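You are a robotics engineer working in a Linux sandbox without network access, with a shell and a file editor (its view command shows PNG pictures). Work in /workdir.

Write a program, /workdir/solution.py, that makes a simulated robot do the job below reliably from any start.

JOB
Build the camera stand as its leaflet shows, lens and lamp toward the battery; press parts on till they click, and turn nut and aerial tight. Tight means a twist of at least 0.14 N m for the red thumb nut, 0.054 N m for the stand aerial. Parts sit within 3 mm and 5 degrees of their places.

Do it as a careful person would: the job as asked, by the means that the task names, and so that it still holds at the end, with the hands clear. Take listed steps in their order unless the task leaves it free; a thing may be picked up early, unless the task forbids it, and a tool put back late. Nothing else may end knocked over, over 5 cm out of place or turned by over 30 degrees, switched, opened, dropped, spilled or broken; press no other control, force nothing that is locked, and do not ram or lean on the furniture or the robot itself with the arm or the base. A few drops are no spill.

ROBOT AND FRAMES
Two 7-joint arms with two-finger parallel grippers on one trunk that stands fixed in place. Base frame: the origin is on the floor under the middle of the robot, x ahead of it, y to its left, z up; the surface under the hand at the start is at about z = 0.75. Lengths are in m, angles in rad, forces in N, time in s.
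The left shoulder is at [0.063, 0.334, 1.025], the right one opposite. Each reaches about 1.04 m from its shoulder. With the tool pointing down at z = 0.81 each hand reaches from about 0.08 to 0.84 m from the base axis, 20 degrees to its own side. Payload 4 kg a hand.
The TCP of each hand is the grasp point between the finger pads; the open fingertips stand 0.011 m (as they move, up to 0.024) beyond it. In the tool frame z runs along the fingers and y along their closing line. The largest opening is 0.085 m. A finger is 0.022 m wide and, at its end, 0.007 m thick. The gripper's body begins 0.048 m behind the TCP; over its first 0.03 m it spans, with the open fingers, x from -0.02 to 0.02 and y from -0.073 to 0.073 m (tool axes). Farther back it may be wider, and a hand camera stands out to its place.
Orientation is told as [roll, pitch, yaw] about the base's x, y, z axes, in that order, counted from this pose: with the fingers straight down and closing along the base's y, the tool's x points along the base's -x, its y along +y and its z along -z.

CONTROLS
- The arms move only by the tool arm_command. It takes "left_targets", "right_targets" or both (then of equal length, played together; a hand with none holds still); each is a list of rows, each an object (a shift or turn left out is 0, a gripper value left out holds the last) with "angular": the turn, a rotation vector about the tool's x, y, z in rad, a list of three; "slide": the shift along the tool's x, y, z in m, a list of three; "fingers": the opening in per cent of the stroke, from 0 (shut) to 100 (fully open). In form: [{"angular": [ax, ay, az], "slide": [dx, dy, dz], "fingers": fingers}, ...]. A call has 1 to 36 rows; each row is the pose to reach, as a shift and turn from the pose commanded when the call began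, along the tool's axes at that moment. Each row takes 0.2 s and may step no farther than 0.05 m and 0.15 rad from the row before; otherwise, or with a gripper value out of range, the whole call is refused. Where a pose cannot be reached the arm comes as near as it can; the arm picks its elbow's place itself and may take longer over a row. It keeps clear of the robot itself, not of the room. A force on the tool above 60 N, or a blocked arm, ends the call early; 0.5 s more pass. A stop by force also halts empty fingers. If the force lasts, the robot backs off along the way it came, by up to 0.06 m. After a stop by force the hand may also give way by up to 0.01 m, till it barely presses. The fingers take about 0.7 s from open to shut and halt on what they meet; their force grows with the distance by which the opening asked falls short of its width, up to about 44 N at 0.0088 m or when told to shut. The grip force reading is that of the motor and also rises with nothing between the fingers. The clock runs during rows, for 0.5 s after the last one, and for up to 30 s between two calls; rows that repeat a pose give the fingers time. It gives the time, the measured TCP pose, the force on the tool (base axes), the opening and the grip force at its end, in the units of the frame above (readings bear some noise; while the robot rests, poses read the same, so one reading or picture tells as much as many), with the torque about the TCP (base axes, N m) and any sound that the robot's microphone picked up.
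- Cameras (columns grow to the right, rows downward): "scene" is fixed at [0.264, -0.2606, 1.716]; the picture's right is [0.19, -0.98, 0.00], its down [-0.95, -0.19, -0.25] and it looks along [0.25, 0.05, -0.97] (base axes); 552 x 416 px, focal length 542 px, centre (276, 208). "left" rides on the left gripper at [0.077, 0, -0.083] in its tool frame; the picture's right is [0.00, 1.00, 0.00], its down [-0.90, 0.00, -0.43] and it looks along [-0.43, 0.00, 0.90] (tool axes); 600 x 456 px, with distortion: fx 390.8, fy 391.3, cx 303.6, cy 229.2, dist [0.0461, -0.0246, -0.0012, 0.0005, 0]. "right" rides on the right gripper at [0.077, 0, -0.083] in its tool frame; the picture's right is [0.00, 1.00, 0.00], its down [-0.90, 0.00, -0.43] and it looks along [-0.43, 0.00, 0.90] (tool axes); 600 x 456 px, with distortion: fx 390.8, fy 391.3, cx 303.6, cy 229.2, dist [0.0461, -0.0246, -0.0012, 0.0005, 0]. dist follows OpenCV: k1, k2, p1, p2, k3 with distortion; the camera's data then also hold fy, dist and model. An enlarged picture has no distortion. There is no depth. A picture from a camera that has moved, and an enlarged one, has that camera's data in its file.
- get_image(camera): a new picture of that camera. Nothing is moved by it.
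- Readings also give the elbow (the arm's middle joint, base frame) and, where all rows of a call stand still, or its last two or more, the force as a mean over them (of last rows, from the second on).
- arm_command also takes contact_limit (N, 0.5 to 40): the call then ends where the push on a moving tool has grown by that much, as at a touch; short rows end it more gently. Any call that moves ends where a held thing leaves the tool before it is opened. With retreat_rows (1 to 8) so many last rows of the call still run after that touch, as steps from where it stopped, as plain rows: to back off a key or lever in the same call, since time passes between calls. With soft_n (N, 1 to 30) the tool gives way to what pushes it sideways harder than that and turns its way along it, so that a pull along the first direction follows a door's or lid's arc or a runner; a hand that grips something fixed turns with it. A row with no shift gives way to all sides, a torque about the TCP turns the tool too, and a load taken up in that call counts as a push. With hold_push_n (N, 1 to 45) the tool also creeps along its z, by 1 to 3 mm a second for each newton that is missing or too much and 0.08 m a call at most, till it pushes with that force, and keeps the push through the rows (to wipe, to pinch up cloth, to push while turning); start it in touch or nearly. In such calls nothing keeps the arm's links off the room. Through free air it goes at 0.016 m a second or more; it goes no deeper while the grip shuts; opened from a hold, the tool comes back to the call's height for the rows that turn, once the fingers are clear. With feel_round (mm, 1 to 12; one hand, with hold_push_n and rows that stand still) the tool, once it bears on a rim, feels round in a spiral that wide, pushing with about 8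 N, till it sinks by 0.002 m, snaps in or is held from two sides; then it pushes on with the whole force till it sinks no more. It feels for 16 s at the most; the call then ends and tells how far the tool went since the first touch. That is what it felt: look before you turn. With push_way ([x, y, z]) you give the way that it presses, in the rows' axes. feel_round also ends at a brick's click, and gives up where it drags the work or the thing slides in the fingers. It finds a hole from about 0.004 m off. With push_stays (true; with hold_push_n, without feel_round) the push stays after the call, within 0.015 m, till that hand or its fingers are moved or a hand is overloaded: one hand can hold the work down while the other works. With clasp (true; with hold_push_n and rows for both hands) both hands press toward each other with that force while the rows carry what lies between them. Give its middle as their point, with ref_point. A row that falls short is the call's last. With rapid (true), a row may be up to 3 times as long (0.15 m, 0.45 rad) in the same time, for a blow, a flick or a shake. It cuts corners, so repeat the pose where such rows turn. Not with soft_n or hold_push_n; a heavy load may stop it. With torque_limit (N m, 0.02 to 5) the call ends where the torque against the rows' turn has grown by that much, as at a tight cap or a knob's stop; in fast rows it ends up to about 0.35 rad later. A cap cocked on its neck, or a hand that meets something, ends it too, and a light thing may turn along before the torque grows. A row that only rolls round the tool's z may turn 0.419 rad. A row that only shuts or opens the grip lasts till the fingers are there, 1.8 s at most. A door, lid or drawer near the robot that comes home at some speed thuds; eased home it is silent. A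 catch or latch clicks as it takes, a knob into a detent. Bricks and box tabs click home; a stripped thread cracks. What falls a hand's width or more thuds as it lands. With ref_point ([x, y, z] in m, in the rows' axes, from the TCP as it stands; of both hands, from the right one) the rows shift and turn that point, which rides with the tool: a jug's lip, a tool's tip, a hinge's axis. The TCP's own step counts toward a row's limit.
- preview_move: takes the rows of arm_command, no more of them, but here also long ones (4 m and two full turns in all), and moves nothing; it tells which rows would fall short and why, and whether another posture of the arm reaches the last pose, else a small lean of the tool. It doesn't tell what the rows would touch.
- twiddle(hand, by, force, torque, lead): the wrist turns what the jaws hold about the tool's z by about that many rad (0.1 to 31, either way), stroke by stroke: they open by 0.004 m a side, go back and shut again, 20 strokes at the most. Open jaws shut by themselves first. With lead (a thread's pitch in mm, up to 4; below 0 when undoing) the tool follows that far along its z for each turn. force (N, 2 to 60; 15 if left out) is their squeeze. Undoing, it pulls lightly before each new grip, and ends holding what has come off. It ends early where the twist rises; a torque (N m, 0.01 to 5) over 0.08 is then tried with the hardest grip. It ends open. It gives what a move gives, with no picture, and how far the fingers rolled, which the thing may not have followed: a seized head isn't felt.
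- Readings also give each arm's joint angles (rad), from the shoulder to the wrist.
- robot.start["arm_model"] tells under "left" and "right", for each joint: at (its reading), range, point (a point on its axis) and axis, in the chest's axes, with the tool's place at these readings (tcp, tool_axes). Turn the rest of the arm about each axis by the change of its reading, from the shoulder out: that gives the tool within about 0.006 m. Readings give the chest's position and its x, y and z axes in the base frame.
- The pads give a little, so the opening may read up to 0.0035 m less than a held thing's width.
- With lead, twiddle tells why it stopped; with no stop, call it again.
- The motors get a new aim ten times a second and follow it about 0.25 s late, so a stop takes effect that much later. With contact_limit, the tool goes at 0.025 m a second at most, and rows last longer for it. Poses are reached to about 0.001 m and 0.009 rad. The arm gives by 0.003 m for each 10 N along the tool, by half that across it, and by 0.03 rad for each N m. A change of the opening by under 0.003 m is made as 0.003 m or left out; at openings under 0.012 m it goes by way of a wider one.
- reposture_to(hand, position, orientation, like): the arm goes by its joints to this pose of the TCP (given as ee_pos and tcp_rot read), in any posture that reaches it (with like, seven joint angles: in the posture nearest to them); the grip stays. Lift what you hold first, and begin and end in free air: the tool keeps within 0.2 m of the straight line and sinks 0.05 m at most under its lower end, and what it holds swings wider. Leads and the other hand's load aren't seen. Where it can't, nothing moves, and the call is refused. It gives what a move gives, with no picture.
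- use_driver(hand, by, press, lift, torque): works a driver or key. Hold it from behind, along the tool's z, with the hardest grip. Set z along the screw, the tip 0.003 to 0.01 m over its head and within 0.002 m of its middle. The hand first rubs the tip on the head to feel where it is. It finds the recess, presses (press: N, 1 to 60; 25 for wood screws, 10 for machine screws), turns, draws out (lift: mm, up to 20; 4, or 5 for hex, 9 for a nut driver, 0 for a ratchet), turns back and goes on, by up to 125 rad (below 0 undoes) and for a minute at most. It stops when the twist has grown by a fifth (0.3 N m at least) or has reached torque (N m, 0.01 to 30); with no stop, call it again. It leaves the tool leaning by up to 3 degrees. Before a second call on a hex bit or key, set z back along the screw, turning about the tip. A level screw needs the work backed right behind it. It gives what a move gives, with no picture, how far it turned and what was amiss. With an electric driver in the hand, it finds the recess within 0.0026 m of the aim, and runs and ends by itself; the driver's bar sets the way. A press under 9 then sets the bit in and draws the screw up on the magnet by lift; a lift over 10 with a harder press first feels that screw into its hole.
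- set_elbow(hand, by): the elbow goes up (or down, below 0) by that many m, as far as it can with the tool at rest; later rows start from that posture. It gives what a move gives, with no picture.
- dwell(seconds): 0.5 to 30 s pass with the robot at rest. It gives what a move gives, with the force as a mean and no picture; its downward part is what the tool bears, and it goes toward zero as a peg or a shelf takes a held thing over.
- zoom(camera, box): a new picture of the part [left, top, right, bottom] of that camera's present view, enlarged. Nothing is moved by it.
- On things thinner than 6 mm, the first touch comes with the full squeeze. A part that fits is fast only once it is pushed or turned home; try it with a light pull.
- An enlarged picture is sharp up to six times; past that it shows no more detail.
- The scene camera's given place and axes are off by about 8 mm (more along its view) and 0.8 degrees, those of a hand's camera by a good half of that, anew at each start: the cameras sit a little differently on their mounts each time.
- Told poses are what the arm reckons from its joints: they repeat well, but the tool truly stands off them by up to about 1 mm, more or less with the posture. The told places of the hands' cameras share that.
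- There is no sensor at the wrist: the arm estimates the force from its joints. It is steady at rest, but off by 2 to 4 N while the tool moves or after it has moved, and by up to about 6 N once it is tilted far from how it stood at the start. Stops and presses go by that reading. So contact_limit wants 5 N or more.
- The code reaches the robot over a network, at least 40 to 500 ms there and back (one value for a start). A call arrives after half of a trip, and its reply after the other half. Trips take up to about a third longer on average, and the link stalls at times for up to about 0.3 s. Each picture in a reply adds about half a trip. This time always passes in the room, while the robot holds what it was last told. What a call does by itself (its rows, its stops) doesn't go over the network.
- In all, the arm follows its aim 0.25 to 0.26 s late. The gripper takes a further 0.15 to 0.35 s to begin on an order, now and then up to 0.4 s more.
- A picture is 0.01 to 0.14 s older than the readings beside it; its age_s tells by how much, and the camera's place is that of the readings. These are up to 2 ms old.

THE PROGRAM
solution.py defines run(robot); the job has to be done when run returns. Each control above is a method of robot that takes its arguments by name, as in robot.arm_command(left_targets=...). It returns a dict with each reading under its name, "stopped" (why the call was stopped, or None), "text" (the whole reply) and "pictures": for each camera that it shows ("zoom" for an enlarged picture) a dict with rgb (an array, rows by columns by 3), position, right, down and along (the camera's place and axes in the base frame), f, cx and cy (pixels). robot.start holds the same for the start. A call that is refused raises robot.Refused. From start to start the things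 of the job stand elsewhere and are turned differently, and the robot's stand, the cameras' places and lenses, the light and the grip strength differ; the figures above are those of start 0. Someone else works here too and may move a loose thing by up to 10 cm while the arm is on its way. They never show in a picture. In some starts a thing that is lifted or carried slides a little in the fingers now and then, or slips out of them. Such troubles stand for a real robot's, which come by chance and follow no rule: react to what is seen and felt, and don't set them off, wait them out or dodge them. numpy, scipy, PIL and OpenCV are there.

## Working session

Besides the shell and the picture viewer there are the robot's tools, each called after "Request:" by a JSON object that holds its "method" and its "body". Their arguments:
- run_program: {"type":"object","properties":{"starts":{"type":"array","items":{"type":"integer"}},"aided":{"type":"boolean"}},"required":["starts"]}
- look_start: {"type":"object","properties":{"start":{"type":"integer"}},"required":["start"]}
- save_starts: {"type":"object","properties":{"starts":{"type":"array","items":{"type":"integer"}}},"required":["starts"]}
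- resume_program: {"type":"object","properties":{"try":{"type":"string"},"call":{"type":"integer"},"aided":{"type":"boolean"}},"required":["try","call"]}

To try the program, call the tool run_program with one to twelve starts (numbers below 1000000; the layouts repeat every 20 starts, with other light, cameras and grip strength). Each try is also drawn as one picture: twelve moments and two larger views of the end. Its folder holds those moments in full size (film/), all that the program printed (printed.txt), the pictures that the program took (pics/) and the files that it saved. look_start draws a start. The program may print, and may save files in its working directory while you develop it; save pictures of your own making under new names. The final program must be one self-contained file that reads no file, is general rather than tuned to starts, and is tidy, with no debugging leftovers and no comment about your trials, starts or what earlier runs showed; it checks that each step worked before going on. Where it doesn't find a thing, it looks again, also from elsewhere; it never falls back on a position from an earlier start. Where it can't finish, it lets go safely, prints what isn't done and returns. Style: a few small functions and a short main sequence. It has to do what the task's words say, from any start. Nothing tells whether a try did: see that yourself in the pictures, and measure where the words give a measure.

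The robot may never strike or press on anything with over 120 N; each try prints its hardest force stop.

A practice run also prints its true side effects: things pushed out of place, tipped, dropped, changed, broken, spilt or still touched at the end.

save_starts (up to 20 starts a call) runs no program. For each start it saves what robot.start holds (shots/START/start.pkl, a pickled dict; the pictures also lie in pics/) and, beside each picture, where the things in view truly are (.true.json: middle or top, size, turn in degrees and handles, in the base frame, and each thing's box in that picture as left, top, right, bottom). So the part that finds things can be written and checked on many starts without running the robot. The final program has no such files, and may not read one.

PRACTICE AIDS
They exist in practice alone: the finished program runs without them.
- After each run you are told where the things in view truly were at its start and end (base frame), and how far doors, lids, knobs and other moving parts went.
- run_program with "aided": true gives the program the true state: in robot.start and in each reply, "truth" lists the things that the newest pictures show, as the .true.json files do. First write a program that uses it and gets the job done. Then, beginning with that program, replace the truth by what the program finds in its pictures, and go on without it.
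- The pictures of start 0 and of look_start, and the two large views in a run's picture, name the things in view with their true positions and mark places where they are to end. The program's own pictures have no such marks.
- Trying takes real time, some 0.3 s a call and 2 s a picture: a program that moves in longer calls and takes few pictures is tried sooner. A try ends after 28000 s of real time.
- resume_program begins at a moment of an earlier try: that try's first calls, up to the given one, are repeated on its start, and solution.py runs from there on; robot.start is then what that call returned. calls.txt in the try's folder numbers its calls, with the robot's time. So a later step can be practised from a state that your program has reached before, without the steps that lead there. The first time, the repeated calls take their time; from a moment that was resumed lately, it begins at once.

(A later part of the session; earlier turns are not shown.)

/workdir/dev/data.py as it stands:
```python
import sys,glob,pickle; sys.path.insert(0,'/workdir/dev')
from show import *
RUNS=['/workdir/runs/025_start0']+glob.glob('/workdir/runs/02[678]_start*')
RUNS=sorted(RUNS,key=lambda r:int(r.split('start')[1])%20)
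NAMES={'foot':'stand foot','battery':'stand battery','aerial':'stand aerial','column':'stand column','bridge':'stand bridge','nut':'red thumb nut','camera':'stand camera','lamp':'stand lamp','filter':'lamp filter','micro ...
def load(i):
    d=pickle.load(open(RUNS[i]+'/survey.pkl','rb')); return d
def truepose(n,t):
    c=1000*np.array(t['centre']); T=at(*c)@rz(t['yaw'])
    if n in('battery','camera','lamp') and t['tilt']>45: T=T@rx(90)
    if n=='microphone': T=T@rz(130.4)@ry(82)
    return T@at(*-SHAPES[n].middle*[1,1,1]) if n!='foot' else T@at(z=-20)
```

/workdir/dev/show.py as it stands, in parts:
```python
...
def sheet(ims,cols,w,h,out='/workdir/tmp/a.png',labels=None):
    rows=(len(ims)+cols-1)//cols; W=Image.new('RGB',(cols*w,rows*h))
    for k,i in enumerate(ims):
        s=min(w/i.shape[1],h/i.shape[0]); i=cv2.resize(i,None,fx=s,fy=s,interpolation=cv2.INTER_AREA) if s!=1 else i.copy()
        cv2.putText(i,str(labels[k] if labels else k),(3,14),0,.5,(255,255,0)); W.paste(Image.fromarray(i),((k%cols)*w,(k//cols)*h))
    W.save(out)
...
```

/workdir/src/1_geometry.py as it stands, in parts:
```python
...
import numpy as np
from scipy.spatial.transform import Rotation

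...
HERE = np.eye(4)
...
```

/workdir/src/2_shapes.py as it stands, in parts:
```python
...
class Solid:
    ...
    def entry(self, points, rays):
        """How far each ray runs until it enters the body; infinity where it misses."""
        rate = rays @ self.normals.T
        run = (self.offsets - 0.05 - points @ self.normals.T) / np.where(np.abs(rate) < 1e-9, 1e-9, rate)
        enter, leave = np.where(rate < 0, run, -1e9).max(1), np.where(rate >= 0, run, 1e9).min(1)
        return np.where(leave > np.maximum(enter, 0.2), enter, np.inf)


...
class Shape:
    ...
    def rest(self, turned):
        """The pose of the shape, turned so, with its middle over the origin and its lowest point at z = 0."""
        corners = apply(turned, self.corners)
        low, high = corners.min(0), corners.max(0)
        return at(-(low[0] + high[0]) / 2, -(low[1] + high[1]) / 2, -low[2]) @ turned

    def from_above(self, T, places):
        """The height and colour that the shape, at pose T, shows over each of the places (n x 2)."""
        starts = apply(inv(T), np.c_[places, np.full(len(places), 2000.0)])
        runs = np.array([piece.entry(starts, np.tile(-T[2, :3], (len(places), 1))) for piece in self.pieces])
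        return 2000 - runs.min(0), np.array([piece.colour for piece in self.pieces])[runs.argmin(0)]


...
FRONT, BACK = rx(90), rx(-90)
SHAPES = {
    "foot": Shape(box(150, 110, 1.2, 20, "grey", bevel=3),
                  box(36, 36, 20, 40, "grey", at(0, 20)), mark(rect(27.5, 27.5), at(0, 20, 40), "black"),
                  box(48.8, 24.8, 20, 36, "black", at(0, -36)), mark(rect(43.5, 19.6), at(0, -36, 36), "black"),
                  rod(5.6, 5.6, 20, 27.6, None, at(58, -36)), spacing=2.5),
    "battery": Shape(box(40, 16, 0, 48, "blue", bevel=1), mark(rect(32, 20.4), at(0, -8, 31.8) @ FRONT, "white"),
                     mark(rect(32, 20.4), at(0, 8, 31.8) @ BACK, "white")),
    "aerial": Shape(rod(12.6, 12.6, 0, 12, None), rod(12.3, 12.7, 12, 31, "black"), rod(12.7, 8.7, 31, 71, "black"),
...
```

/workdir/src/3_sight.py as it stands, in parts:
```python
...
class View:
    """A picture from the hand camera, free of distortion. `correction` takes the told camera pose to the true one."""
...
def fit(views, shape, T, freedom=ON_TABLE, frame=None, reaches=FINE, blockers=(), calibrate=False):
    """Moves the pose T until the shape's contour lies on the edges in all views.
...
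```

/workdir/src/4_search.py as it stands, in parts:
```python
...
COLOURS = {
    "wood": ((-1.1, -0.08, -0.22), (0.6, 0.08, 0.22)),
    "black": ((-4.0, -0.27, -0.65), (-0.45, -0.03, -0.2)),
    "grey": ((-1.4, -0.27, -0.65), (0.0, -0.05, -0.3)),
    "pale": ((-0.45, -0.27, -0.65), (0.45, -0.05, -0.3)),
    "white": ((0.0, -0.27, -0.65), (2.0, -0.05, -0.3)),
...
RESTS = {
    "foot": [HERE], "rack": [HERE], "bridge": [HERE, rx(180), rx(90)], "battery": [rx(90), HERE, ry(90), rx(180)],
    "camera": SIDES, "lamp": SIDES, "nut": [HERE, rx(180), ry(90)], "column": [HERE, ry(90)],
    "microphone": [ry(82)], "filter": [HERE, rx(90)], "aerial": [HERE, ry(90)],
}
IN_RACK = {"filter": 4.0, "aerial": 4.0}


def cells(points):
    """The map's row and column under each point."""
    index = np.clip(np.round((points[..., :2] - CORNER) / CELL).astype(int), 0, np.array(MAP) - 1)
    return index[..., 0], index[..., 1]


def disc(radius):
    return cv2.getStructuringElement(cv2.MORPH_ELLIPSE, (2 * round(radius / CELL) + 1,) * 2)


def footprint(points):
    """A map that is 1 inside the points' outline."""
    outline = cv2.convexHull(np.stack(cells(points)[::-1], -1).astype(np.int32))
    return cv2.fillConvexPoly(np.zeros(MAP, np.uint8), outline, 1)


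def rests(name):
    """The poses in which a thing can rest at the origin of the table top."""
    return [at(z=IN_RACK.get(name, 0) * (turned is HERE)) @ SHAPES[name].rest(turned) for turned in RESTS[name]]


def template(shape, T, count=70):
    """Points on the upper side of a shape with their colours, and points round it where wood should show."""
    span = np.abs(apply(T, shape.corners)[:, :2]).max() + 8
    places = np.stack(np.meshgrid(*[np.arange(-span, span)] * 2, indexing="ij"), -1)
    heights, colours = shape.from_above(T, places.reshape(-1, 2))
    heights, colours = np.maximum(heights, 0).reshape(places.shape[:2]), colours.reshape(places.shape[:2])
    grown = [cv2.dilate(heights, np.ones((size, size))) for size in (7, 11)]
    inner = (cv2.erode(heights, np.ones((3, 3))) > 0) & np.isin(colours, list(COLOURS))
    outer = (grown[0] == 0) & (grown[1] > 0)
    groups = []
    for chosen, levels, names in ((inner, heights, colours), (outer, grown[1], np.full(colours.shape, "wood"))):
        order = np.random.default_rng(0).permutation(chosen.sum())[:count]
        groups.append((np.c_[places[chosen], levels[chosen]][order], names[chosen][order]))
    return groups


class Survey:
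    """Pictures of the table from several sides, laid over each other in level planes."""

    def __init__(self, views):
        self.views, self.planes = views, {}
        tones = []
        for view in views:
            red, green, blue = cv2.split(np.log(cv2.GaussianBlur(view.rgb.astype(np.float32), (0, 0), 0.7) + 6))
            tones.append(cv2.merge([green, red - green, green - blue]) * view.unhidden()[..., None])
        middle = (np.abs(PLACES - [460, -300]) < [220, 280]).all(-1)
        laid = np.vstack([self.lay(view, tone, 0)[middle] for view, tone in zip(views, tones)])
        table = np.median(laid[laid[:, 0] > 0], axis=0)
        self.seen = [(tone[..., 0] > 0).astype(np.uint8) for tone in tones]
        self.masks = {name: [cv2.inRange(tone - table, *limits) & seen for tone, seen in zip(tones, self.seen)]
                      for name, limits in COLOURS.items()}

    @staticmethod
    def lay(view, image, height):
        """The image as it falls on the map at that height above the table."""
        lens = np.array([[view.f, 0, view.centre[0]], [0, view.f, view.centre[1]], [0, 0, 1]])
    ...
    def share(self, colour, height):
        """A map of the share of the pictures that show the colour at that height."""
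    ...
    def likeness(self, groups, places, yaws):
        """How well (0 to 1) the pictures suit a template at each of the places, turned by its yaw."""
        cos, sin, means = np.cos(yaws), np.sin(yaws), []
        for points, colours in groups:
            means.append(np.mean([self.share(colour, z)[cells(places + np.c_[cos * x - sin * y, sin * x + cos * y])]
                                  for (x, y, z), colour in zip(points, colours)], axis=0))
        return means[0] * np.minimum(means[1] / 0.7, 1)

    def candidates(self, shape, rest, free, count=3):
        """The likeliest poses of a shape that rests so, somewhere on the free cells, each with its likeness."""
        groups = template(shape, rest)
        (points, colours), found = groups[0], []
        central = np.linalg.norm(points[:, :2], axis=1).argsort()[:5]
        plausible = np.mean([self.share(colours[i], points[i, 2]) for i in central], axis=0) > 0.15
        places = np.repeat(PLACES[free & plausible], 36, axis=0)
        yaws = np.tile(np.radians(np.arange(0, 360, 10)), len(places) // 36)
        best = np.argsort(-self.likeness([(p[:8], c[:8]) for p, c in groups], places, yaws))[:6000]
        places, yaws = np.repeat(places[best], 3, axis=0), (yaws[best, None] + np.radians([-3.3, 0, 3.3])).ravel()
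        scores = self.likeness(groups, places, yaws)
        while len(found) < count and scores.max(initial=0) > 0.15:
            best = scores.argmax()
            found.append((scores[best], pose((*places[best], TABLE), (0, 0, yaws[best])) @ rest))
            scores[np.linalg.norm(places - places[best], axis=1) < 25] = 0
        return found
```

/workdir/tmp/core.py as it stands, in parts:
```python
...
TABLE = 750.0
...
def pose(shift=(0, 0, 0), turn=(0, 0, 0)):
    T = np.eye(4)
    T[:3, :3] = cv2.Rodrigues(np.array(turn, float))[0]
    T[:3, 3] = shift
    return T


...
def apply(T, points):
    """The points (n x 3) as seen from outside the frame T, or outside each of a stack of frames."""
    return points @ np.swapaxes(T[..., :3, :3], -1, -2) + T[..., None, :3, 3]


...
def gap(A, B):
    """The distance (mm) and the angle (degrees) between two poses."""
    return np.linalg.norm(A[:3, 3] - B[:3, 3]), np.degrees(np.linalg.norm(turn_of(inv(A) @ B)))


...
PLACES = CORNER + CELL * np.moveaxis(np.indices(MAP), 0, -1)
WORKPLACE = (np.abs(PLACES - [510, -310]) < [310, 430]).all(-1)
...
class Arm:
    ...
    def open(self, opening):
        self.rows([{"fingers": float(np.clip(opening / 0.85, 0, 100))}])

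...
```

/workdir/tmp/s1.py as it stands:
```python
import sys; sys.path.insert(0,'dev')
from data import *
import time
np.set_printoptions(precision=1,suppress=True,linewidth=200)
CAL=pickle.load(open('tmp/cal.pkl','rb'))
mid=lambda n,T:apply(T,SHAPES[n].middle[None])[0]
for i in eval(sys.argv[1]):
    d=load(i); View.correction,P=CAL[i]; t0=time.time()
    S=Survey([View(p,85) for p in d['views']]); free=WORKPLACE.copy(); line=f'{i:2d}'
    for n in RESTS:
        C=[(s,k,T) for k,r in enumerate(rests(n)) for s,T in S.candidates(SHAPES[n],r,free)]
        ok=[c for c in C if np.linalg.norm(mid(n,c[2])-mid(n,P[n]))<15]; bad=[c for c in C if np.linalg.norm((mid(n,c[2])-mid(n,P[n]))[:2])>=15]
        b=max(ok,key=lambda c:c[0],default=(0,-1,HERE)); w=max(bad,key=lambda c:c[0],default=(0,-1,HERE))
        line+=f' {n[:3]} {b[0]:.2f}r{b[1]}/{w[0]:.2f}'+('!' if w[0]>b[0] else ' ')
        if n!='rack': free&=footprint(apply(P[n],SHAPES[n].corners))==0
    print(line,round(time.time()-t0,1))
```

```bash
cd /workdir && cat > tmp/s2.py <<'EOF'
import sys; sys.path.insert(0,'dev')
from data import *
np.set_printoptions(precision=1,suppress=True,linewidth=200)
CAL=pickle.load(open('tmp/cal.pkl','rb'))
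mid=lambda n,T:apply(T,SHAPES[n].middle[None])[0]
i=int(sys.argv[1]); d=load(i); View.correction,P=CAL[i]
S=Survey([View(p,85) for p in d['views']])
for n in sys.argv[2:]:
    print(n,mid(n,P[n]))
    for k,r in enumerate(rests(n)):
        g=template(SHAPES[n],r); print(' ',k,[len(x[0]) for x in g],[(round(float(s),2),mid(n,T)) for s,T in S.candidates(SHAPES[n],r,WORKPLACE)])
ims=[np.dstack([S.share(c,z)*255]*3).astype('u1')[::-1,::-1] for c,z in (('wood',3),('wood',30),('wood',87),('black',30),('blue',15),('white',15),('steel',87),('grey',21))]
sheet(ims,4,460,360)
EOF
python3 tmp/s2.py 0 battery aerial microphone 2>&1 | cut -c1-250
```

```text
numpy/_core/fromnumeric.py:3860: RuntimeWarning: Mean of empty slice.
  return _methods._mean(a, axis=axis, dtype=dtype,
numpy/_core/_methods.py:144: RuntimeWarning: invalid value encountered in scalar divide
  ret = ret.dtype.type(ret / rcount)
battery [ 358.4 -414.9  758. ]
  0 [70, 70] [(0.69, array([ 355., -115.,  758.])), (0.62, array([375. , -57.5, 758. ])), (0.54, array([ 812.5, -107.5,  758. ]))]
  1 [70, 70] [(0.36, array([482.5, 100. , 774. ])), (0.28, array([ 360. , -432.5,  774. ])), (0.26, array([ 360. , -397.5,  774. ]))]
  2 [70, 70] [(0.39, array([ 367.5, -110. ,  770. ])), (0.36, array([480., -55., 770.])), (0.36, array([ 397.5, -132.5,  770. ]))]
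  3 [70, 70] [(0.38, array([ 380., -110.,  774.])), (0.38, array([ 347.5, -410. ,  774. ])), (0.38, array([390., -80., 774.]))]
aerial [553.9 -75.2 791. ]
  0 [70, 70] [(0.92, array([ 702.5, -657.5,  791.4])), (0.77, array([ 677.5, -655. ,  791.4])), (0.77, array([ 727.5, -655. ,  791.4]))]
  1 [0, 70] []
microphone [ 496.8 -173.8  758. ]
  0 [70, 70] [(0.76, array([ 515.1, -172.1,  758.7])), (0.73, array([547.7, 117.8, 758.7])), (0.71, array([ 507.4, -202.9,  758.7]))]
```

View /workdir/tmp/a.png

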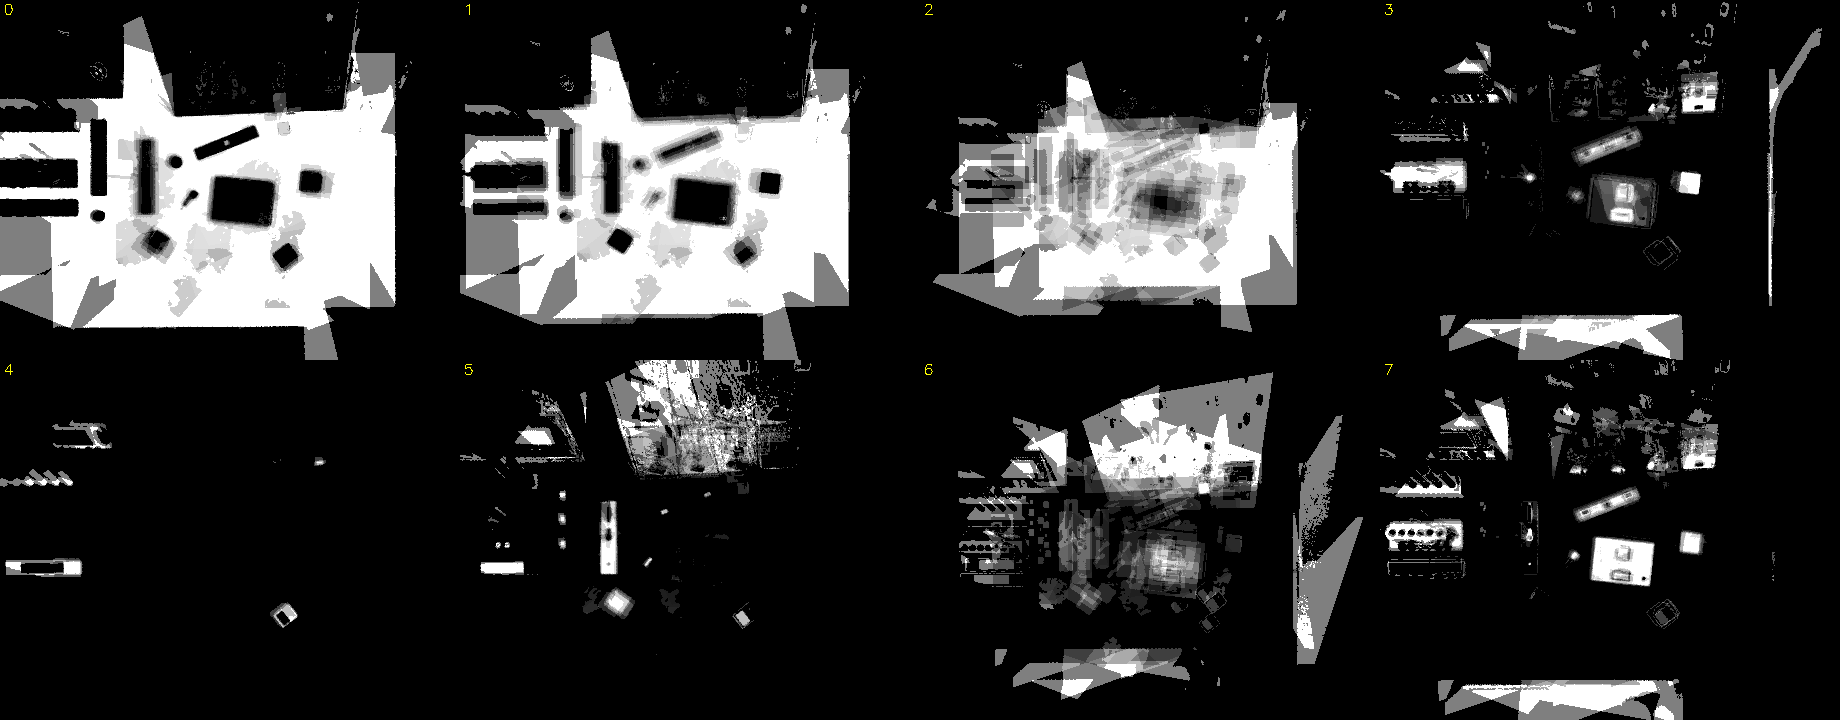

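```bash
cd /workdir && python3 - <<'EOF'
s=open('src/2_shapes.py').read()
s=s.replace('''        rate = rays @ self.normals.T
        run = (self.offsets - 0.05 - points @ self.normals.T) / np.where(np.abs(rate) < 1e-9, 1e-9, rate)
''','''        rate = rays @ self.normals.T + 1e-9
        run = (self.offsets - 0.05 - points @ self.normals.T) / rate
''').replace("np.where(rate < 0, run, -1e9).max(1), np.where(rate >= 0, run, 1e9).min(1)","np.where(rate < 0, run, -1e4).max(1), np.where(rate >= 0, run, 1e4).min(1)")
open('src/2_shapes.py','w').write(s)
s=open('tmp/s1.py').read()
s=s.replace("free=WORKPLACE.copy()","free=WORKPLACE&(PLACES[...,1]>-615)").replace(">=15]",">=max(15,np.ptp(SHAPES[n].corners,axis=0).max()*.6)]")
open('tmp/s1.py','w').write(s)
EOF
python3 tmp/s1.py "range(0,20,2)" > tmp/o1 & python3 tmp/s1.py "range(1,20,2)" > tmp/o2; wait; cat tmp/o1 tmp/o2 | sort -n
```

```text
 0 foo 0.95r0/0.00  rac 0.81r0/0.00  bri 0.81r0/0.54  bat 0.56r0/0.59! cam 0.99r0/0.69  lam 0.96r0/0.66  nut 1.00r0/0.20  col 0.74r0/0.79! mic 0.78r0/0.66  fil 0.60r0/0.28  aer 0.00r-1/0.89! 7.9
 1 foo 0.95r0/0.00  rac 0.79r0/0.00  bri 0.81r0/0.62  bat 0.68r0/0.59  cam 0.99r0/0.68  lam 0.00r-1/0.65! nut 1.00r0/0.18  col 0.98r0/0.79  mic 0.75r0/0.77! fil 0.66r0/0.25  aer 0.00r-1/0.87! 8.9
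 2 foo 0.96r0/0.00  rac 0.77r0/0.00  bri 0.93r0/0.87  bat 0.70r0/0.57  cam 0.90r0/0.59  lam 0.55r0/0.62! nut 1.00r0/0.32  col 0.59r0/0.82! mic 0.72r0/0.59  fil 0.62r0/0.26  aer 0.00r-1/0.83! 8.1
 3 foo 0.94r0/0.00  rac 0.70r0/0.61  bri 0.90r0/0.52  bat 0.66r0/0.44  cam 0.99r0/0.57  lam 0.83r0/0.61  nut 1.00r0/0.00  col 0.97r0/0.82  mic 0.66r0/0.58  fil 0.58r0/0.34  aer 0.00r-1/0.68! 7.1
 4 foo 0.96r0/0.00  rac 0.80r0/0.00  bri 0.81r0/0.52  bat 0.72r0/0.58  cam 0.99r0/0.70  lam 0.84r0/0.69  nut 0.95r1/0.20  col 0.99r0/0.80  mic 0.74r0/0.71  fil 0.59r0/0.27  aer 0.00r-1/0.94! 6.7
 5 foo 0.96r0/0.00  rac 0.78r0/0.00  bri 0.90r0/0.52  bat 0.64r0/0.59  cam 0.98r0/0.67  lam 0.93r0/0.69  nut 1.00r0/0.17  col 0.96r0/0.79  mic 0.82r0/0.62  fil 0.57r0/0.27  aer 0.00r-1/0.94! 7.1
 6 foo 0.91r0/0.00  rac 0.79r0/0.00  bri 0.86r0/0.55  bat 0.75r0/0.63  cam 0.99r0/0.70  lam 0.58r0/0.68! nut 1.00r1/0.19  col 0.97r0/0.80  mic 0.71r0/0.76! fil 0.69r0/0.33  aer 0.00r-1/0.90! 7.1
 7 foo 0.93r0/0.00  rac 0.80r0/0.00  bri 0.00r-1/0.52! bat 0.57r0/0.59! cam 0.89r0/0.70  lam 0.96r0/0.67  nut 1.00r1/0.20  col 0.98r0/0.78  mic 0.74r0/0.61  fil 0.60r0/0.30  aer 0.00r-1/0.93! 6.8
 8 foo 0.89r0/0.00  rac 0.70r0/0.00  bri 0.73r0/0.86! bat 0.86r0/0.59  cam 0.99r0/0.61  lam 0.96r0/0.66  nut 1.00r0/0.32  col 0.82r0/0.80  mic 0.87r0/0.60  fil 0.42r0/0.27  aer 0.00r-1/0.86! 9.0
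 9 foo 0.94r0/0.00  rac 0.77r0/0.00  bri 0.83r0/0.85! bat 0.55r0/0.59! cam 0.87r0/0.61  lam 0.84r0/0.68  nut 1.00r0/0.32  col 0.97r0/0.82  mic 0.77r0/0.65  fil 0.56r0/0.27  aer 0.00r-1/0.89! 7.8
10 foo 0.96r0/0.00  rac 0.79r0/0.00  bri 0.87r0/0.51  bat 0.68r0/0.57  cam 0.99r0/0.68  lam 0.92r0/0.69  nut 1.00r1/0.16  col 0.97r0/0.80  mic 0.77r0/0.73  fil 0.56r0/0.27  aer 0.00r-1/0.95! 7.2
11 foo 0.96r0/0.00  rac 0.80r0/0.00  bri 0.59r0/0.55  bat 0.71r0/0.60  cam 0.99r0/0.69  lam 0.98r0/0.67  nut 1.00r0/0.23  col 0.98r0/0.79  mic 0.84r0/0.67  fil 0.58r0/0.27  aer 0.00r-1/0.93! 7.3
12 foo 0.96r0/0.00  rac 0.74r0/0.00  bri 0.92r0/0.00  bat 0.79r0/0.59  cam 0.99r0/0.68  lam 0.89r0/0.68  nut 0.96r1/0.16  col 0.94r0/0.78  mic 0.82r0/0.72  fil 0.62r0/0.31  aer 0.00r-1/0.87! 6.9
13 foo 0.92r0/0.00  rac 0.78r0/0.00  bri 0.82r0/0.52  bat 0.73r0/0.60  cam 0.97r0/0.65  lam 0.79r0/0.66  nut 1.00r1/0.17  col 0.97r0/0.79  mic 0.73r0/0.68  fil 0.57r0/0.28  aer 0.00r-1/0.94! 7.9
14 foo 0.91r0/0.00  rac 0.76r0/0.00  bri 0.80r0/0.51  bat 0.65r0/0.59  cam 0.99r0/0.66  lam 0.98r0/0.65  nut 1.00r0/0.20  col 0.98r0/0.79  mic 0.70r0/0.77! fil 0.59r0/0.31  aer 0.00r-1/0.93! 7.6
15 foo 0.94r0/0.00  rac 0.79r0/0.00  bri 0.84r0/0.52  bat 0.90r0/0.59  cam 0.99r0/0.70  lam 0.87r0/0.67  nut 0.90r1/0.17  col 0.96r0/0.79  mic 0.74r0/0.77! fil 0.59r0/0.31  aer 0.00r-1/0.92! 7.1
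16 foo 0.92r0/0.00  rac 0.79r0/0.00  bri 0.53r0/0.53! bat 0.66r0/0.61  cam 0.95r0/0.67  lam 0.73r0/0.67  nut 0.91r1/0.18  col 0.72r0/0.79! mic 0.74r0/0.60  fil 0.64r0/0.29  aer 0.00r-1/0.88! 6.8
17 foo 0.95r0/0.00  rac 0.69r0/0.00  bri 0.80r0/0.54  bat 0.78r0/0.59  cam 0.86r0/0.66  lam 0.96r0/0.65  nut 1.00r1/0.18  col 0.96r0/0.75  mic 0.77r0/0.76  fil 0.69r0/0.27  aer 0.00r-1/0.92! 6.8
18 foo 0.91r0/0.00  rac 0.80r0/0.00  bri 0.90r0/0.53  bat 0.89r0/0.61  cam 0.99r0/0.69  lam 0.95r0/0.64  nut 1.00r0/0.00  col 0.97r0/0.80  mic 0.82r0/0.74  fil 0.68r0/0.29  aer 0.00r-1/0.91! 6.2
19 foo 0.91r0/0.00  rac 0.74r0/0.00  bri 0.89r0/0.52  bat 0.63r0/0.58  cam 0.97r0/0.70  lam 0.93r0/0.65  nut 0.95r1/0.19  col 0.97r0/0.79  mic 0.78r0/0.77  fil 0.60r0/0.26  aer 0.00r-1/0.91! 6.2
```

```bash
cd /workdir && python3 - <<'EOF'
s=open('src/2_shapes.py').read()
s=s.replace('"grey"','"dark"').replace('"black"','"dark"').replace('"pale"','"light"').replace('"steel"','"light"')
s=s.replace('@ FRONT, "white")','@ FRONT, "light")').replace('@ BACK, "white")','@ BACK, "light")')
open('src/2_shapes.py','w').write(s)
s=open('src/4_search.py').read()
old=s[s.index('    "black"'):s.index('    "red"')]
s=s.replace(old,'''    "dark": ((-4.0, -0.27, -0.65), (-0.1, -0.03, -0.2)),
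    "light": ((-0.6, -0.27, -0.65), (2.0, -0.05, -0.27)),
    "white": ((0.0, -0.27, -0.65), (2.0, -0.05, -0.3)),
    "blue": ((-4.0, -2.0, -2.0), (2.0, -0.21, -0.58)),
''')
old=s[s.index('def template'):s.index('class Survey')]
s=s.replace(old,'''def template(shape, T, count=70):
    """Points on the upper side of a shape and points round it, each with the shape's colour nearest to it."""
    span = np.abs(apply(T, shape.corners)[:, :2]).max() + 8
    places = np.stack(np.meshgrid(*[np.arange(-span, span)] * 2), -1)
    heights, colours = [grid.reshape(places.shape[:2]) for grid in shape.from_above(T, places.reshape(-1, 2))]
    inner = ndimage.binary_erosion(heights > 0) & np.isin(colours, list(COLOURS))
    nearest = tuple(ndimage.distance_transform_edt(~inner, return_distances=False, return_indices=True))
    outer = np.abs(ndimage.distance_transform_edt(heights <= 0) - 5) < 1
    points, colours = np.dstack([places, heights[nearest]]), colours[nearest]
    picks = [tuple(np.random.default_rng(0).permutation(np.argwhere(part))[:count].T) for part in (inner, outer)]
    return [(points[pick], colours[pick]) for pick in picks]


''')
old=s[s.index('        cos, sin, means'):s.index('    def candidates')]
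s=s.replace(old,'''        cos, sin = np.cos(yaws), np.sin(yaws)
        inner, outer = [np.array([self.share(colour, z)[cells(places + np.c_[cos * x - sin * y, sin * x + cos * y])]
                                  for (x, y, z), colour in zip(points, colours)]) for points, colours in groups]
        return (1 - np.sqrt(np.mean((1 - inner) ** 2, axis=0))) * (1 - np.sqrt(np.mean(outer ** 2, axis=0)))

''')
s=s.replace("scores.max(initial=0) > 0.15","scores.max(initial=0) > 0.08")
open('src/4_search.py','w').write(s)
s=open('src/1_geometry.py').read()
s=s.replace("from scipy.spatial","from scipy import ndimage\nfrom scipy.spatial")
open('src/1_geometry.py','w').write(s)
EOF
cat > tmp/s1.py <<'EOF'
import sys; sys.path.insert(0,'dev')
from data import *
import time
np.set_printoptions(precision=1,suppress=True,linewidth=200)
CAL=pickle.load(open('tmp/cal.pkl','rb'))
mid=lambda n,T:apply(T,SHAPES[n].middle[None])[0]
for i in eval(sys.argv[1]):
    d=load(i); View.correction,P=CAL[i]; t0=time.time()
    S=Survey([View(p,85) for p in d['views']]); free=WORKPLACE&(PLACES[...,1]>-615); line=f'{i:2d}'
    for n in RESTS:
        C=[(s,k,T) for k,r in enumerate(rests(n)) for s,T in S.candidates(SHAPES[n],r,free)]
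        ok=[c for c in C if np.linalg.norm(mid(n,c[2])-mid(n,P[n]))<15]; bad=[c for c in C if np.linalg.norm((mid(n,c[2])-mid(n,P[n]))[:2])>=25]
        b=max(ok,key=lambda c:c[0],default=(0,-1,HERE)); w=max(bad,key=lambda c:c[0],default=(0,-1,HERE))
        fb,fw=[fit(S.views,SHAPES[n],c[2],reaches=(4,3,2,1.5))[1] if c[0] else 0 for c in (b,w)]
        line+=f' {n[:3]} {b[0]*99:2.0f},{fb*99:2.0f}r{b[1]}/{w[0]*99:2.0f},{fw*99:2.0f}'+('!' if w[0]*fw>b[0]*fb*.7 else ' ')
        if n!='rack': free&=footprint(apply(P[n],SHAPES[n].corners))==0
    print(line,round(time.time()-t0,1))
EOF
python3 tmp/s1.py "range(0,20,2)" > tmp/o1 & python3 tmp/s1.py "range(1,20,2)" > tmp/o2; wait; cat tmp/o1 tmp/o2 | sort -n
```

```text
 0 foo 73,38r0/40,26  rac  0, 0r-1/45,58! bri 62,40r1/43,36  bat 71,83r0/54,22  cam 92,47r0/51,17  lam 78,38r0/53,14  nut 86,23r1/42,29  col 67,60r0/48,18  mic 64,61r0/52,17  fil 59,62r0/32,21  aer  0, 0r-1/51,19! 8.8
 1 foo 81,72r0/47,20  rac 56,63r0/45,54! bri 60,38r1/38,21  bat 77,79r0/43,11  cam 83,62r0/52,24  lam 78,31r2/49,20  nut 92,30r1/38,27  col 80,73r0/49,21  mic 59,43r0/46,16  fil 59,53r0/33,24  aer 48,61r0/52,18  9.5
 2 foo 79,61r0/38,10  rac 57,66r0/48,55! bri 69,77r0/54,34  bat 63,85r0/49,30  cam 89,47r0/52,15  lam 71,35r0/52,16  nut 91,33r1/42,19  col 38,58r0/48,26  mic 56,47r0/52,21  fil 73,56r0/36,16  aer  0, 0r-1/48,20! 8.8
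 3 foo 69,36r0/34,19  rac 62,80r0/48,57  bri 62,33r1/39,28  bat 66,73r0/42,19  cam 89,51r0/46,14  lam 86,38r0/49,22  nut 89,26r1/36,20  col 80,68r0/51,26  mic 66,47r0/47,22  fil 73,57r0/40,29  aer 47,57r0/45,24  8.0
 4 foo 81,61r0/37,12  rac 48,63r0/44,50! bri 67,66r0/46,30  bat 70,71r0/47,14  cam 89,42r0/46,11  lam 79,48r0/51,19  nut 84,27r1/43,26  col 79,63r0/48,26  mic 57,54r0/46,15  fil 59,55r0/31,22  aer  0, 0r-1/53,26! 8.9
 5 foo 79,36r0/35,11  rac 56,60r0/44,50  bri 72,69r0/38,29  bat 80,75r0/52,24  cam 88,49r0/54,25  lam 75,37r0/53,19  nut 90,25r1/42,19  col 69,66r0/50,19  mic 68,56r0/48,15  fil 60,54r0/32,21  aer  0, 0r-1/52,19! 9.0
 6 foo 78,39r0/37,18  rac 58,67r0/45,59  bri 58,37r1/42,28  bat 72,89r0/53,23  cam 68,50r0/51,22  lam 81,39r0/48,12  nut 90,28r1/33,21  col 82,74r0/49,29  mic 49,51r0/47,21  fil 61,59r0/35,25  aer  0, 0r-1/54,20! 9.4
 7 foo 77,38r0/39,15  rac  0, 0r-1/45,49! bri 57,60r0/40,19  bat 74,64r0/48,29  cam 76,39r0/50,18  lam 79,42r0/46,15  nut 90,31r1/37,22  col 75,54r0/50,20  mic 56,45r0/53,21  fil 59,51r0/36,23  aer  0, 0r-1/52,23! 8.9
 8 foo 65,52r0/42,20  rac 48,56r0/46,49! bri 52,26r1/45,25! bat 75,77r0/49,34  cam 96,58r0/48,15  lam 77,35r0/49,18  nut 86,33r1/43,26  col 58,70r0/47,25  mic 66,59r0/49,19  fil 55,45r0/31,17  aer  0, 0r-1/50,23! 10.8
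 9 foo 74,63r0/40,14  rac 47,61r0/42,24  bri 67,75r0/41,37  bat 67,79r0/52,26  cam 90,52r0/51,20  lam 75,39r0/47,14  nut 89,28r1/46,22  col 72,69r0/47,23  mic 49,55r0/48,20  fil 56,48r0/35,20  aer  0, 0r-1/52,18! 9.9
10 foo 79,38r0/36,26  rac 48,59r0/45,48! bri 61,31r1/43,26  bat 73,79r0/45,12  cam 80,41r0/47,18  lam 82,53r0/48,15  nut 90,32r1/38,23  col 77,67r0/47,19  mic 63,61r0/46,15  fil 56,53r0/33,17  aer  0, 0r-1/51,17! 8.9
11 foo 77,64r0/38,15  rac  0, 0r-1/45,56! bri 76,79r0/44,45  bat 64,79r0/45,14  cam 94,48r0/49,26  lam 84,39r0/49,15  nut 88,26r1/41,24  col 80,64r0/50,17  mic 56,56r0/52,16  fil 58,54r0/38,19  aer  0, 0r-1/53,18! 8.7
12 foo 68,35r0/42,23  rac 58,61r0/44,53  bri 61,22r1/38,33! bat 70,72r0/55,22  cam 82,56r0/45,14  lam 89,44r0/49,14  nut 85,36r1/37,17  col 77,68r0/49,20  mic 68,55r0/46,18  fil 60,55r0/34,18  aer  0, 0r-1/53,18! 9.8
13 foo 58,32r0/38,14  rac  0, 0r-1/44,52! bri 69,55r0/45,24  bat 78,63r0/47,31  cam 92,44r0/46,20  lam 77,52r0/48,14  nut 89,31r1/41,24  col 82,63r0/49,20  mic 61,40r0/47,21  fil 59,50r0/31,18  aer  0, 0r-1/50,18! 9.3
14 foo 73,37r0/39,27  rac 57,68r0/46,63! bri 63,34r1/41,30  bat 70,86r0/47,14  cam 89,51r0/49,28  lam 79,52r0/46,19  nut 85,28r1/39,18  col 72,69r0/47,22  mic 58,59r0/46,18  fil 57,56r0/33,23  aer  0, 0r-1/50,18! 10.6
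15 foo 77,41r0/39,14  rac 58,64r0/45,54  bri 69,32r1/43,27  bat 68,79r0/46,20  cam 97,56r0/49,18  lam 85,67r0/44,18  nut 82,30r1/39,22  col 81,70r0/49,15  mic 59,60r0/48,18  fil 59,37r0/41,15  aer  0, 0r-1/52,21! 9.2
16 foo 69,59r0/39,16  rac 47,67r0/43,57! bri 81,83r0/44,46  bat 72,85r0/54,22  cam 88,49r0/48,20  lam 85,48r0/50,19  nut 78,36r1/40,21  col 45,25r0/51,24! mic 58,64r0/50,17  fil 56,56r0/36,23  aer  0, 0r-1/49,35! 9.6
17 foo 71,64r0/ 0, 0  rac 56,62r0/45,55! bri 68,77r0/42,24  bat 75,85r0/52,30  cam 74,50r0/52,16  lam 85,38r0/55,18  nut 91,29r1/38,22  col 79,67r0/49,21  mic 64,54r0/48,16  fil 62,56r0/33,24  aer  0, 0r-1/54,21! 9.4
18 foo 67,39r0/40,20  rac 57,70r0/45,57  bri 66,58r0/41,20  bat 66,83r0/44,11  cam 85,48r0/51,26  lam 78,49r0/48,24  nut 92,30r1/35,27  col 78,69r0/49,19  mic 61,62r0/49,17  fil 59,53r0/36,21  aer 46,59r0/51,29  7.6
19 foo 66,62r0/40,16  rac 59,67r0/46,60! bri 62,24r1/43,26! bat 74,78r0/52,31  cam 85,51r0/47,22  lam 87,34r0/49,21  nut 83,29r1/44,20  col 79,63r0/49,22  mic 55,43r0/50,19  fil 57,58r0/37,22  aer  0, 0r-1/48,18! 8.8
```

```bash
cd /workdir && python3 - <<'EOF'
s=open('src/4_search.py').read()
s=s.replace('''    inner = ndimage.binary_erosion(heights > 0) & np.isin(colours, list(COLOURS))
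''','''    depth = ndimage.distance_transform_edt(heights > 0)
    inner = (depth > min(2.5, 0.6 * depth.max())) & np.isin(colours, list(COLOURS))
''').replace("np.dstack([places, heights[nearest]])","np.dstack([places, heights[nearest] - 1.5])")
s=s.replace('''IN_RACK = {"filter": 4.0, "aerial": 4.0}
''','''IN_RACK = {"filter": 4.0, "aerial": 4.0}
SAME_AFTER = {"rack": 180, "bridge": 180, "filter": 180, "battery": 180, "column": 90, "nut": 30, "aerial": 30}
''')
s=s.replace('''                      for name, limits in COLOURS.items()}
''','''                      for name, limits in COLOURS.items()}
        self.covered = (self.share("wood", 1) < 0.3).astype(np.uint8)
        self.beyond = cv2.morphologyEx(self.covered, cv2.MORPH_OPEN, disc(75))
        self.beyond = cv2.dilate(self.beyond, disc(40)) & cv2.morphologyEx(self.covered, cv2.MORPH_OPEN, disc(12))
''')
old=s[s.index('        cos, sin = np.cos'):]
s=s.replace(old,'''        cos, sin = np.cos(yaws), np.sin(yaws)
        inner, outer = [[(colour, z, cells(places + np.c_[cos * x - sin * y, sin * x + cos * y]))
                         for (x, y, z), colour in zip(points, colours)] for points, colours in groups]
        lacking = [1 - self.share(colour, z)[cell] for colour, z, cell in inner]
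        going_on = [(self.share(colour, z)[cell] + 1 - self.share("wood", z)[cell]) / 2 for colour, z, cell in outer]
        return (1 - np.sqrt(np.mean(np.square(lacking), axis=0))) * (1 - np.sqrt(np.mean(np.square(going_on), axis=0)))

    def candidates(self, name, rest, free):
        """The likeliest poses of a thing that rests so, somewhere on the free cells, each with its likeness."""
        groups = template(SHAPES[name], rest)
        (points, colours), found = groups[0], []
        central = np.linalg.norm(points[:, :2], axis=1).argsort()[:5]
        plausible = np.mean([self.share(colours[i], points[i, 2]) for i in central], axis=0) > 0.2
        period = SAME_AFTER.get(name, 360) if abs(rest[2, 2]) > 0.9 else 360
        turns, spots = np.radians(np.arange(0, period, 10)), PLACES[free & plausible]
        places, yaws = np.repeat(spots, len(turns), axis=0), np.tile(turns, len(spots))
        best = np.argsort(-self.likeness([(p[:10], c[:10]) for p, c in groups], places, yaws))[:4000]
        places, yaws = np.repeat(places[best], 3, axis=0), (yaws[best, None] + np.radians([-3.3, 0, 3.3])).ravel()
        scores = self.likeness(groups, places, yaws)
        while len(found) < 6 and scores.max(initial=0) > 0.15:
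            best = scores.argmax()
            found.append((scores[best], pose((*places[best], TABLE), (0, 0, yaws[best])) @ rest))
            alike = np.abs((np.degrees(yaws - yaws[best]) + period / 2) % period - period / 2) < 50
            scores[alike & (np.linalg.norm(places - places[best], axis=1) < 30)] = 0
        return found

    def options(self, name, things):
        """The likeliest poses of a thing that do not lie on the other things."""
        free = WORKPLACE & (self.beyond == 0)
        for other, T in things.items():
            if other != "rack" or name not in IN_RACK:
                free = free & (footprint(apply(T, SHAPES[other].corners)) == 0)
        found = sorted((option for rest in rests(name) for option in self.candidates(name, rest, free)),
                       key=lambda option: -option[0])
        return [option for option in found[:12] if option[0] > 0.6 * found[0][0]]


''')
open('src/4_search.py','w').write(s)
EOF
cat > tmp/s1.py <<'EOF'
import sys; sys.path.insert(0,'dev')
from data import *
import time
np.set_printoptions(precision=1,suppress=True,linewidth=200)
CAL=pickle.load(open('tmp/cal.pkl','rb'))
mid=lambda n,T:apply(T,SHAPES[n].middle[None])[0]
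for i in eval(sys.argv[1]):
    d=load(i); View.correction,P=CAL[i]; t0=time.time()
    S=Survey([View(p,85) for p in d['views']]); line=f'{i:2d}'; K={}
    for n in RESTS:
        bl=[(SHAPES['rack'],K['rack'])] if n in IN_RACK else []
        C=[(s,*fit(S.views,SHAPES[n],T,reaches=(4,3,2,1.5),blockers=bl)) for s,T in S.options(n,K)]
        same=lambda c:np.linalg.norm(mid(n,c[1])-mid(n,P[n]))<5 and c[1][:3,2]@P[n][:3,2]>.9 and (n not in('foot','camera','lamp') or gap(c[1],P[n])[1]<20)
        ok=[c for c in C if same(c)]; alt=[c for c in C if not same(c) and np.linalg.norm(mid(n,c[1])-mid(n,P[n]))<25]; bad=[c for c in C if np.linalg.norm(mid(n,c[1])-mid(n,P[n]))>=25]
        key=lambda c:c[0]**.5*c[2]
        b,a,w=[max(x,key=key,default=(0,0,0)) for x in (ok,alt,bad)]
        line+=f' {n[:3]} {b[0]*99:2.0f},{key(b)*99:2.0f}/{key(a)*99:2.0f}/{key(w)*99:2.0f}'+('!' if key(w)>key(b)*.7 else '?' if key(a)>key(b) else ' ')
        K[n]=P[n]
    print(line,round(time.time()-t0))
EOF
python3 tmp/s1.py "range(0,20,2)" > tmp/o1 & python3 tmp/s1.py "range(1,20,2)" > tmp/o2; wait; cat tmp/o1 tmp/o2 | sort -n
```

```text
 0 foo 69,53/32/ 0  rac  0, 0/50/41! bri  0, 0/46/22! bat 54,61/ 0/14  cam 67,39/38/ 0  lam 79,58/40/ 0  nut 74,68/24/ 0  col 50,42/ 0/17  mic 75,53/ 0/ 0  fil 47,49/ 0/ 0  aer 39,41/ 0/28  11
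 1 foo 74,62/41/ 0  rac  0, 0/51/38! bri  0, 0/49/28! bat 66,65/ 0/ 0  cam 62,49/42/ 0  lam 74,60/44/ 0  nut 81,71/27/ 0  col 76,64/ 0/ 0  mic 62,34/ 0/14  fil 47,45/ 0/ 0  aer 45,46/ 0/27  10
 2 foo 76,53/33/ 0  rac  0, 0/53/34! bri  0, 0/41/ 0? bat 53,63/13/13  cam 60,38/38/ 0  lam 68,53/42/ 0  nut 81,72/29/ 0  col 32,14/ 0/20! mic 64,37/ 0/11  fil 56,55/ 0/ 0  aer 48,51/ 0/30  13
 3 foo 66,50/29/ 8  rac  0, 0/47/37! bri 63,48/26/ 0  bat 53,53/17/ 7  cam 59,44/42/ 0  lam 83,54/44/ 0  nut 78,68/28/ 0  col 76,60/ 0/ 0  mic 61,42/ 0/ 9  fil 54,52/ 0/ 0  aer 46,46/ 0/24  10
 4 foo 76,53/32/ 0  rac  0, 0/49/37! bri 64,68/21/14  bat 57,54/ 0/ 9  cam 60,34/34/ 0? lam 69,52/40/ 0  nut 68,59/24/ 0  col 79,56/ 0/ 0  mic 71,48/ 0/ 0  fil 46,43/ 0/ 0  aer 40,35/ 0/30! 10
 5 foo 76,56/31/ 0  rac  0, 0/48/33! bri  0, 0/39/19! bat 64,60/ 0/ 9  cam 67,45/39/ 0  lam 72,52/40/ 0  nut 77,67/24/ 0  col 61,52/ 0/14  mic 67,47/ 0/ 0  fil 47,48/ 0/ 0  aer 40,37/ 0/29! 11
 6 foo 72,35/25/ 0  rac  0, 0/53/37! bri  0, 0/43/24! bat 53,65/ 0/ 9  cam 48,40/37/ 0  lam 80,63/41/ 0  nut 79,72/26/ 0  col 82,67/ 0/ 0  mic 52,36/ 0/13  fil 46,47/ 0/ 0  aer 44,47/ 0/26  11
 7 foo 75,49/33/ 0  rac  0, 0/48/37! bri 53,44/19/25  bat 52,46/15/ 9  cam 61,32/32/ 0? lam 77,43/33/ 0  nut 79,59/26/ 0  col 74,45/ 0/ 0  mic 69,42/ 0/ 0  fil 44,42/ 0/ 0  aer 37,30/ 0/31! 11
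 8 foo 62,41/26/ 0  rac  0, 0/43/29! bri 42,35/17/22  bat 63,61/13/ 8  cam 72,49/43/ 0  lam 80,57/42/ 0  nut 75,66/29/ 0  col 55,52/ 0/20  mic 70,50/ 0/ 0  fil 37,38/10/ 0  aer 40,39/ 0/26  14
 9 foo 66,51/29/ 0  rac  0, 0/46/31! bri 66,61/22/27  bat 48,55/13/10  cam 61,40/40/ 0  lam 72,54/42/ 0  nut 76,75/24/ 0  col 72,59/ 0/ 0  mic 56,43/ 0/17  fil 42,42/ 0/ 0  aer 47,49/ 0/28  13
10 foo 79,55/33/ 0  rac  0, 0/47/32! bri  0, 0/41/17! bat 61,62/ 0/ 9  cam 57,34/32/ 0  lam 75,46/40/ 0  nut 82,66/28/ 0  col 72,57/ 0/ 0  mic 65,49/ 0/ 0  fil 43,42/ 0/ 0  aer 45,35/ 0/28! 10
11 foo 75,55/33/ 0  rac  0, 0/52/35! bri 75,69/22/ 0  bat 52,58/11/11  cam 67,40/40/ 0? lam 85,62/46/ 0  nut 73,71/27/ 0  col 76,56/ 0/ 0  mic 61,45/ 0/12  fil 46,43/ 0/ 0  aer 43,46/ 0/27  11
12 foo 67,48/29/ 0  rac  0, 0/50/35! bri 61,43/29/21  bat 57,55/ 0/12  cam 64,45/36/ 0  lam 80,55/40/ 0  nut 75,78/30/ 0  col 79,61/ 0/ 0  mic 75,48/ 0/ 0  fil 45,47/ 0/ 0  aer 40,43/ 0/29  12
13 foo 54,26/24/ 0  rac  0, 0/47/37! bri 62,44/27/27  bat 52,46/ 0/15  cam 63,36/38/ 0? lam 72,45/38/ 0  nut 80,63/27/ 0  col 81,57/ 0/ 0  mic 70,43/ 0/ 0  fil 43,40/ 0/ 0  aer 38,31/ 0/29! 11
14 foo 71,53/32/ 0  rac  0, 0/55/37! bri  0, 0/45/15! bat 45,58/10/11  cam 67,43/42/ 0  lam 81,54/48/ 0  nut 72,77/24/ 0  col 70,58/ 0/ 0  mic 61,47/ 0/ 0  fil 44,47/10/ 0  aer 46,49/ 0/31  11
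15 foo 73,58/35/ 0  rac  0, 0/51/28! bri 56,49/26/17  bat  0, 0/38/11! cam 69,46/44/ 0  lam 71,56/45/ 0  nut 74,71/27/ 0  col 80,63/ 0/ 0  mic 72,51/ 0/ 0  fil 46,47/ 0/ 0  aer 40,45/ 0/27  10
16 foo 68,49/32/12  rac  0, 0/51/35! bri 70,69/23/ 0  bat 56,64/ 0/16  cam 66,44/41/ 0  lam 87,63/44/ 0  nut 70,64/30/ 0  col 37,37/ 0/17  mic 68,53/ 0/ 0  fil 46,47/ 0/ 0  aer 44,42/ 0/32! 13
17 foo 71,54/32/ 0  rac  0, 0/49/35! bri 63,61/21/30  bat 51,28/ 0/14  cam 54,37/33/ 0  lam 77,55/46/ 0  nut 81,76/28/ 0  col 80,60/ 0/ 0  mic 70,45/ 0/ 0  fil 46,46/ 0/ 0  aer 38,35/ 0/26! 12
18 foo 64,51/31/10  rac  0, 0/55/39! bri 63,47/24/27  bat 60,65/ 0/10  cam 63,43/40/ 0  lam 75,52/43/ 0  nut 80,72/28/ 0  col 77,61/ 0/ 0  mic 69,51/ 0/ 0  fil 48,46/ 0/ 0  aer 43,46/ 0/30  12
19 foo 64,50/31/ 0  rac  0, 0/53/42! bri  0, 0/45/17! bat 54,57/13/13  cam 58,43/40/ 0  lam 82,57/43/ 0  nut 64,58/28/ 0  col 81,57/ 0/ 0  mic 62,41/ 0/16  fil 44,46/ 0/ 0  aer 45,38/ 0/29! 11
```

```bash
cd /workdir && cat > tmp/s2.py <<'EOF'
import sys; sys.path.insert(0,'dev')
from data import *
np.set_printoptions(precision=1,suppress=True,linewidth=200)
CAL=pickle.load(open('tmp/cal.pkl','rb'))
mid=lambda n,T:apply(T,SHAPES[n].middle[None])[0]
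yaw=lambda T:round(np.degrees(np.arctan2(T[1,0],T[0,0])))
for a in sys.argv[1:]:
    i,*names=a.split(','); i=int(i); d=load(i); View.correction,P=CAL[i]
    S=Survey([View(p,85) for p in d['views']])
    for n in names:
        print(i,n,mid(n,P[n]),yaw(P[n])); K={k:P[k] for k in list(RESTS)[:list(RESTS).index(n)]}
        bl=[(SHAPES['rack'],K['rack'])] if n in IN_RACK else []
        for s,T in S.options(n,K)[:4]:
            T2,f=fit(S.views,SHAPES[n],T,reaches=(4,3,2,1.5),blockers=bl); T3,f3=fit(S.views,SHAPES[n],T,reaches=(8,6,4,3,2,1.5),blockers=bl)
            print('   ',round(s,2),mid(n,T),yaw(T),T[2,2].round(1),'->',mid(n,T2),yaw(T2),round(f,2),'|',mid(n,T3),round(f3,2))
EOF
python3 tmp/s2.py 0,rack,bridge 2,column 7,aerial 15,battery 13,foot
```

```text
0 rack [555. -75. 760.] 0
    0.56 [562.5 -77.5 760. ] 0 1.0 -> [560.6 -75.  760. ] 0 0.67 | [558.8 -75.  760. ] 0.68
    0.45 [527.5 -75.  760. ] 0 1.0 -> [527. -75. 760.] 0 0.62 | [525.3 -75.  760. ] 0.61
    0.4 [595.  -77.5 760. ] 0 1.0 -> [594.5 -75.  760. ] 0 0.53 | [593.2 -75.  760. ] 0.53
0 bridge [ 640.7 -267.7  759. ] -68
    0.61 [ 637.5 -270.   759.4] 113 -1.0 -> [ 636.3 -270.5  759.3] 112 0.41 | [ 635.5 -268.6  759.3] 0.41
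    0.52 [ 642.5 -275.   759.4] 113 1.0 -> [ 643.6 -275.1  759.3] 112 0.65 | [ 640.6 -267.7  759.3] 0.86
    0.4 [ 625.  -242.5  759.4] 117 -1.0 -> [ 624.4 -241.9  759.4] 116 0.2 | [ 624.7 -238.6  759.3] 0.25
    0.37 [ 650.  -300.   759.4] 113 -1.0 -> [ 648.2 -300.   759.3] 112 0.36 | [ 648.1 -300.   759.3] 0.36
2 column [ 711.2 -487.6  805. ] -73
    0.4 [670.  40. 762.] -90 0.0 -> [672.3  40.5 762. ] -114 0.23 | [673.1  38.7 762. ] 0.26
    0.39 [672.5  77.5 762. ] 90 0.0 -> [673.1  76.6 762. ] 22 0.31 | [673.2  82.1 762. ] 0.35
    0.39 [482.5 112.5 762. ] 90 0.0 -> [483.2 111.9 762. ] -33 0.32 | [482.6 109.4 762. ] 0.32
    0.39 [480.   67.5 762. ] -90 0.0 -> [479.   69.5 762. ] 97 0.26 | [478.9  69.5 762. ] 0.26
7 aerial [553.  -76.7 791. ] -141
    0.5 [562.5 105.  756.3] 180 0.0 -> [563.  106.1 756.3] 5 0.45 | [563.  106.1 756.3] 0.45
    0.46 [672.5 117.5 756.3] 93 0.0 -> [673.5 115.9 756.3] -84 0.33 | [673.5 115.8 756.3] 0.34
    0.43 [610.   75.  791.4] -3 1.0 -> [610.1  74.5 791.3] -4 0.07 | [611.1  64.9 791.3] 0.11
    0.43 [ 580.  -692.5  756.3] 3 0.0 -> [ 580.2 -693.3  756.3] 177 0.39 | [ 581.1 -693.3  756.3] 0.38
15 battery [ 620.2 -476.7  758. ] 179
    0.53 [ 620. -480.  758.] -173 0.0 -> [ 620.1 -481.9  758. ] 180 0.53 | [ 620.2 -476.7  758. ] 0.79
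    0.39 [485.  90. 770.] -147 0.0 -> [484.9  89.2 770. ] -169 0.1 | [484.9  89.2 770. ] 0.1
    0.39 [477.5  85.  774. ] 90 1.0 -> [475.7  83.8 774. ] 90 0.16 | [475.7  83.7 774. ] 0.16
    0.39 [477.5  85.  774. ] 90 -1.0 -> [475.8  83.8 774. ] 91 0.15 | [475.8  83.7 774. ] 0.15
13 foot [345.6 -43.9 770.6] -110
    0.54 [347.5 -45.  769.4] -110 1.0 -> [347.9 -44.3 769.4] -110 0.35 | [345.2 -43.4 769.4] 0.58
    0.54 [347.5 -47.5 769.4] 70 1.0 -> [349.3 -44.9 769.4] 70 0.32 | [349.3 -44.9 769.4] 0.33
    0.47 [345.  -67.5 769.4] -27 1.0 -> [345.5 -68.5 769.4] -28 0.12 | [344.5 -68.9 769.4] 0.14
    0.43 [337.5 -62.5 769.4] 150 1.0 -> [337.7 -62.6 769.4] 150 0.13 | [338.  -63.2 769.4] 0.13
```

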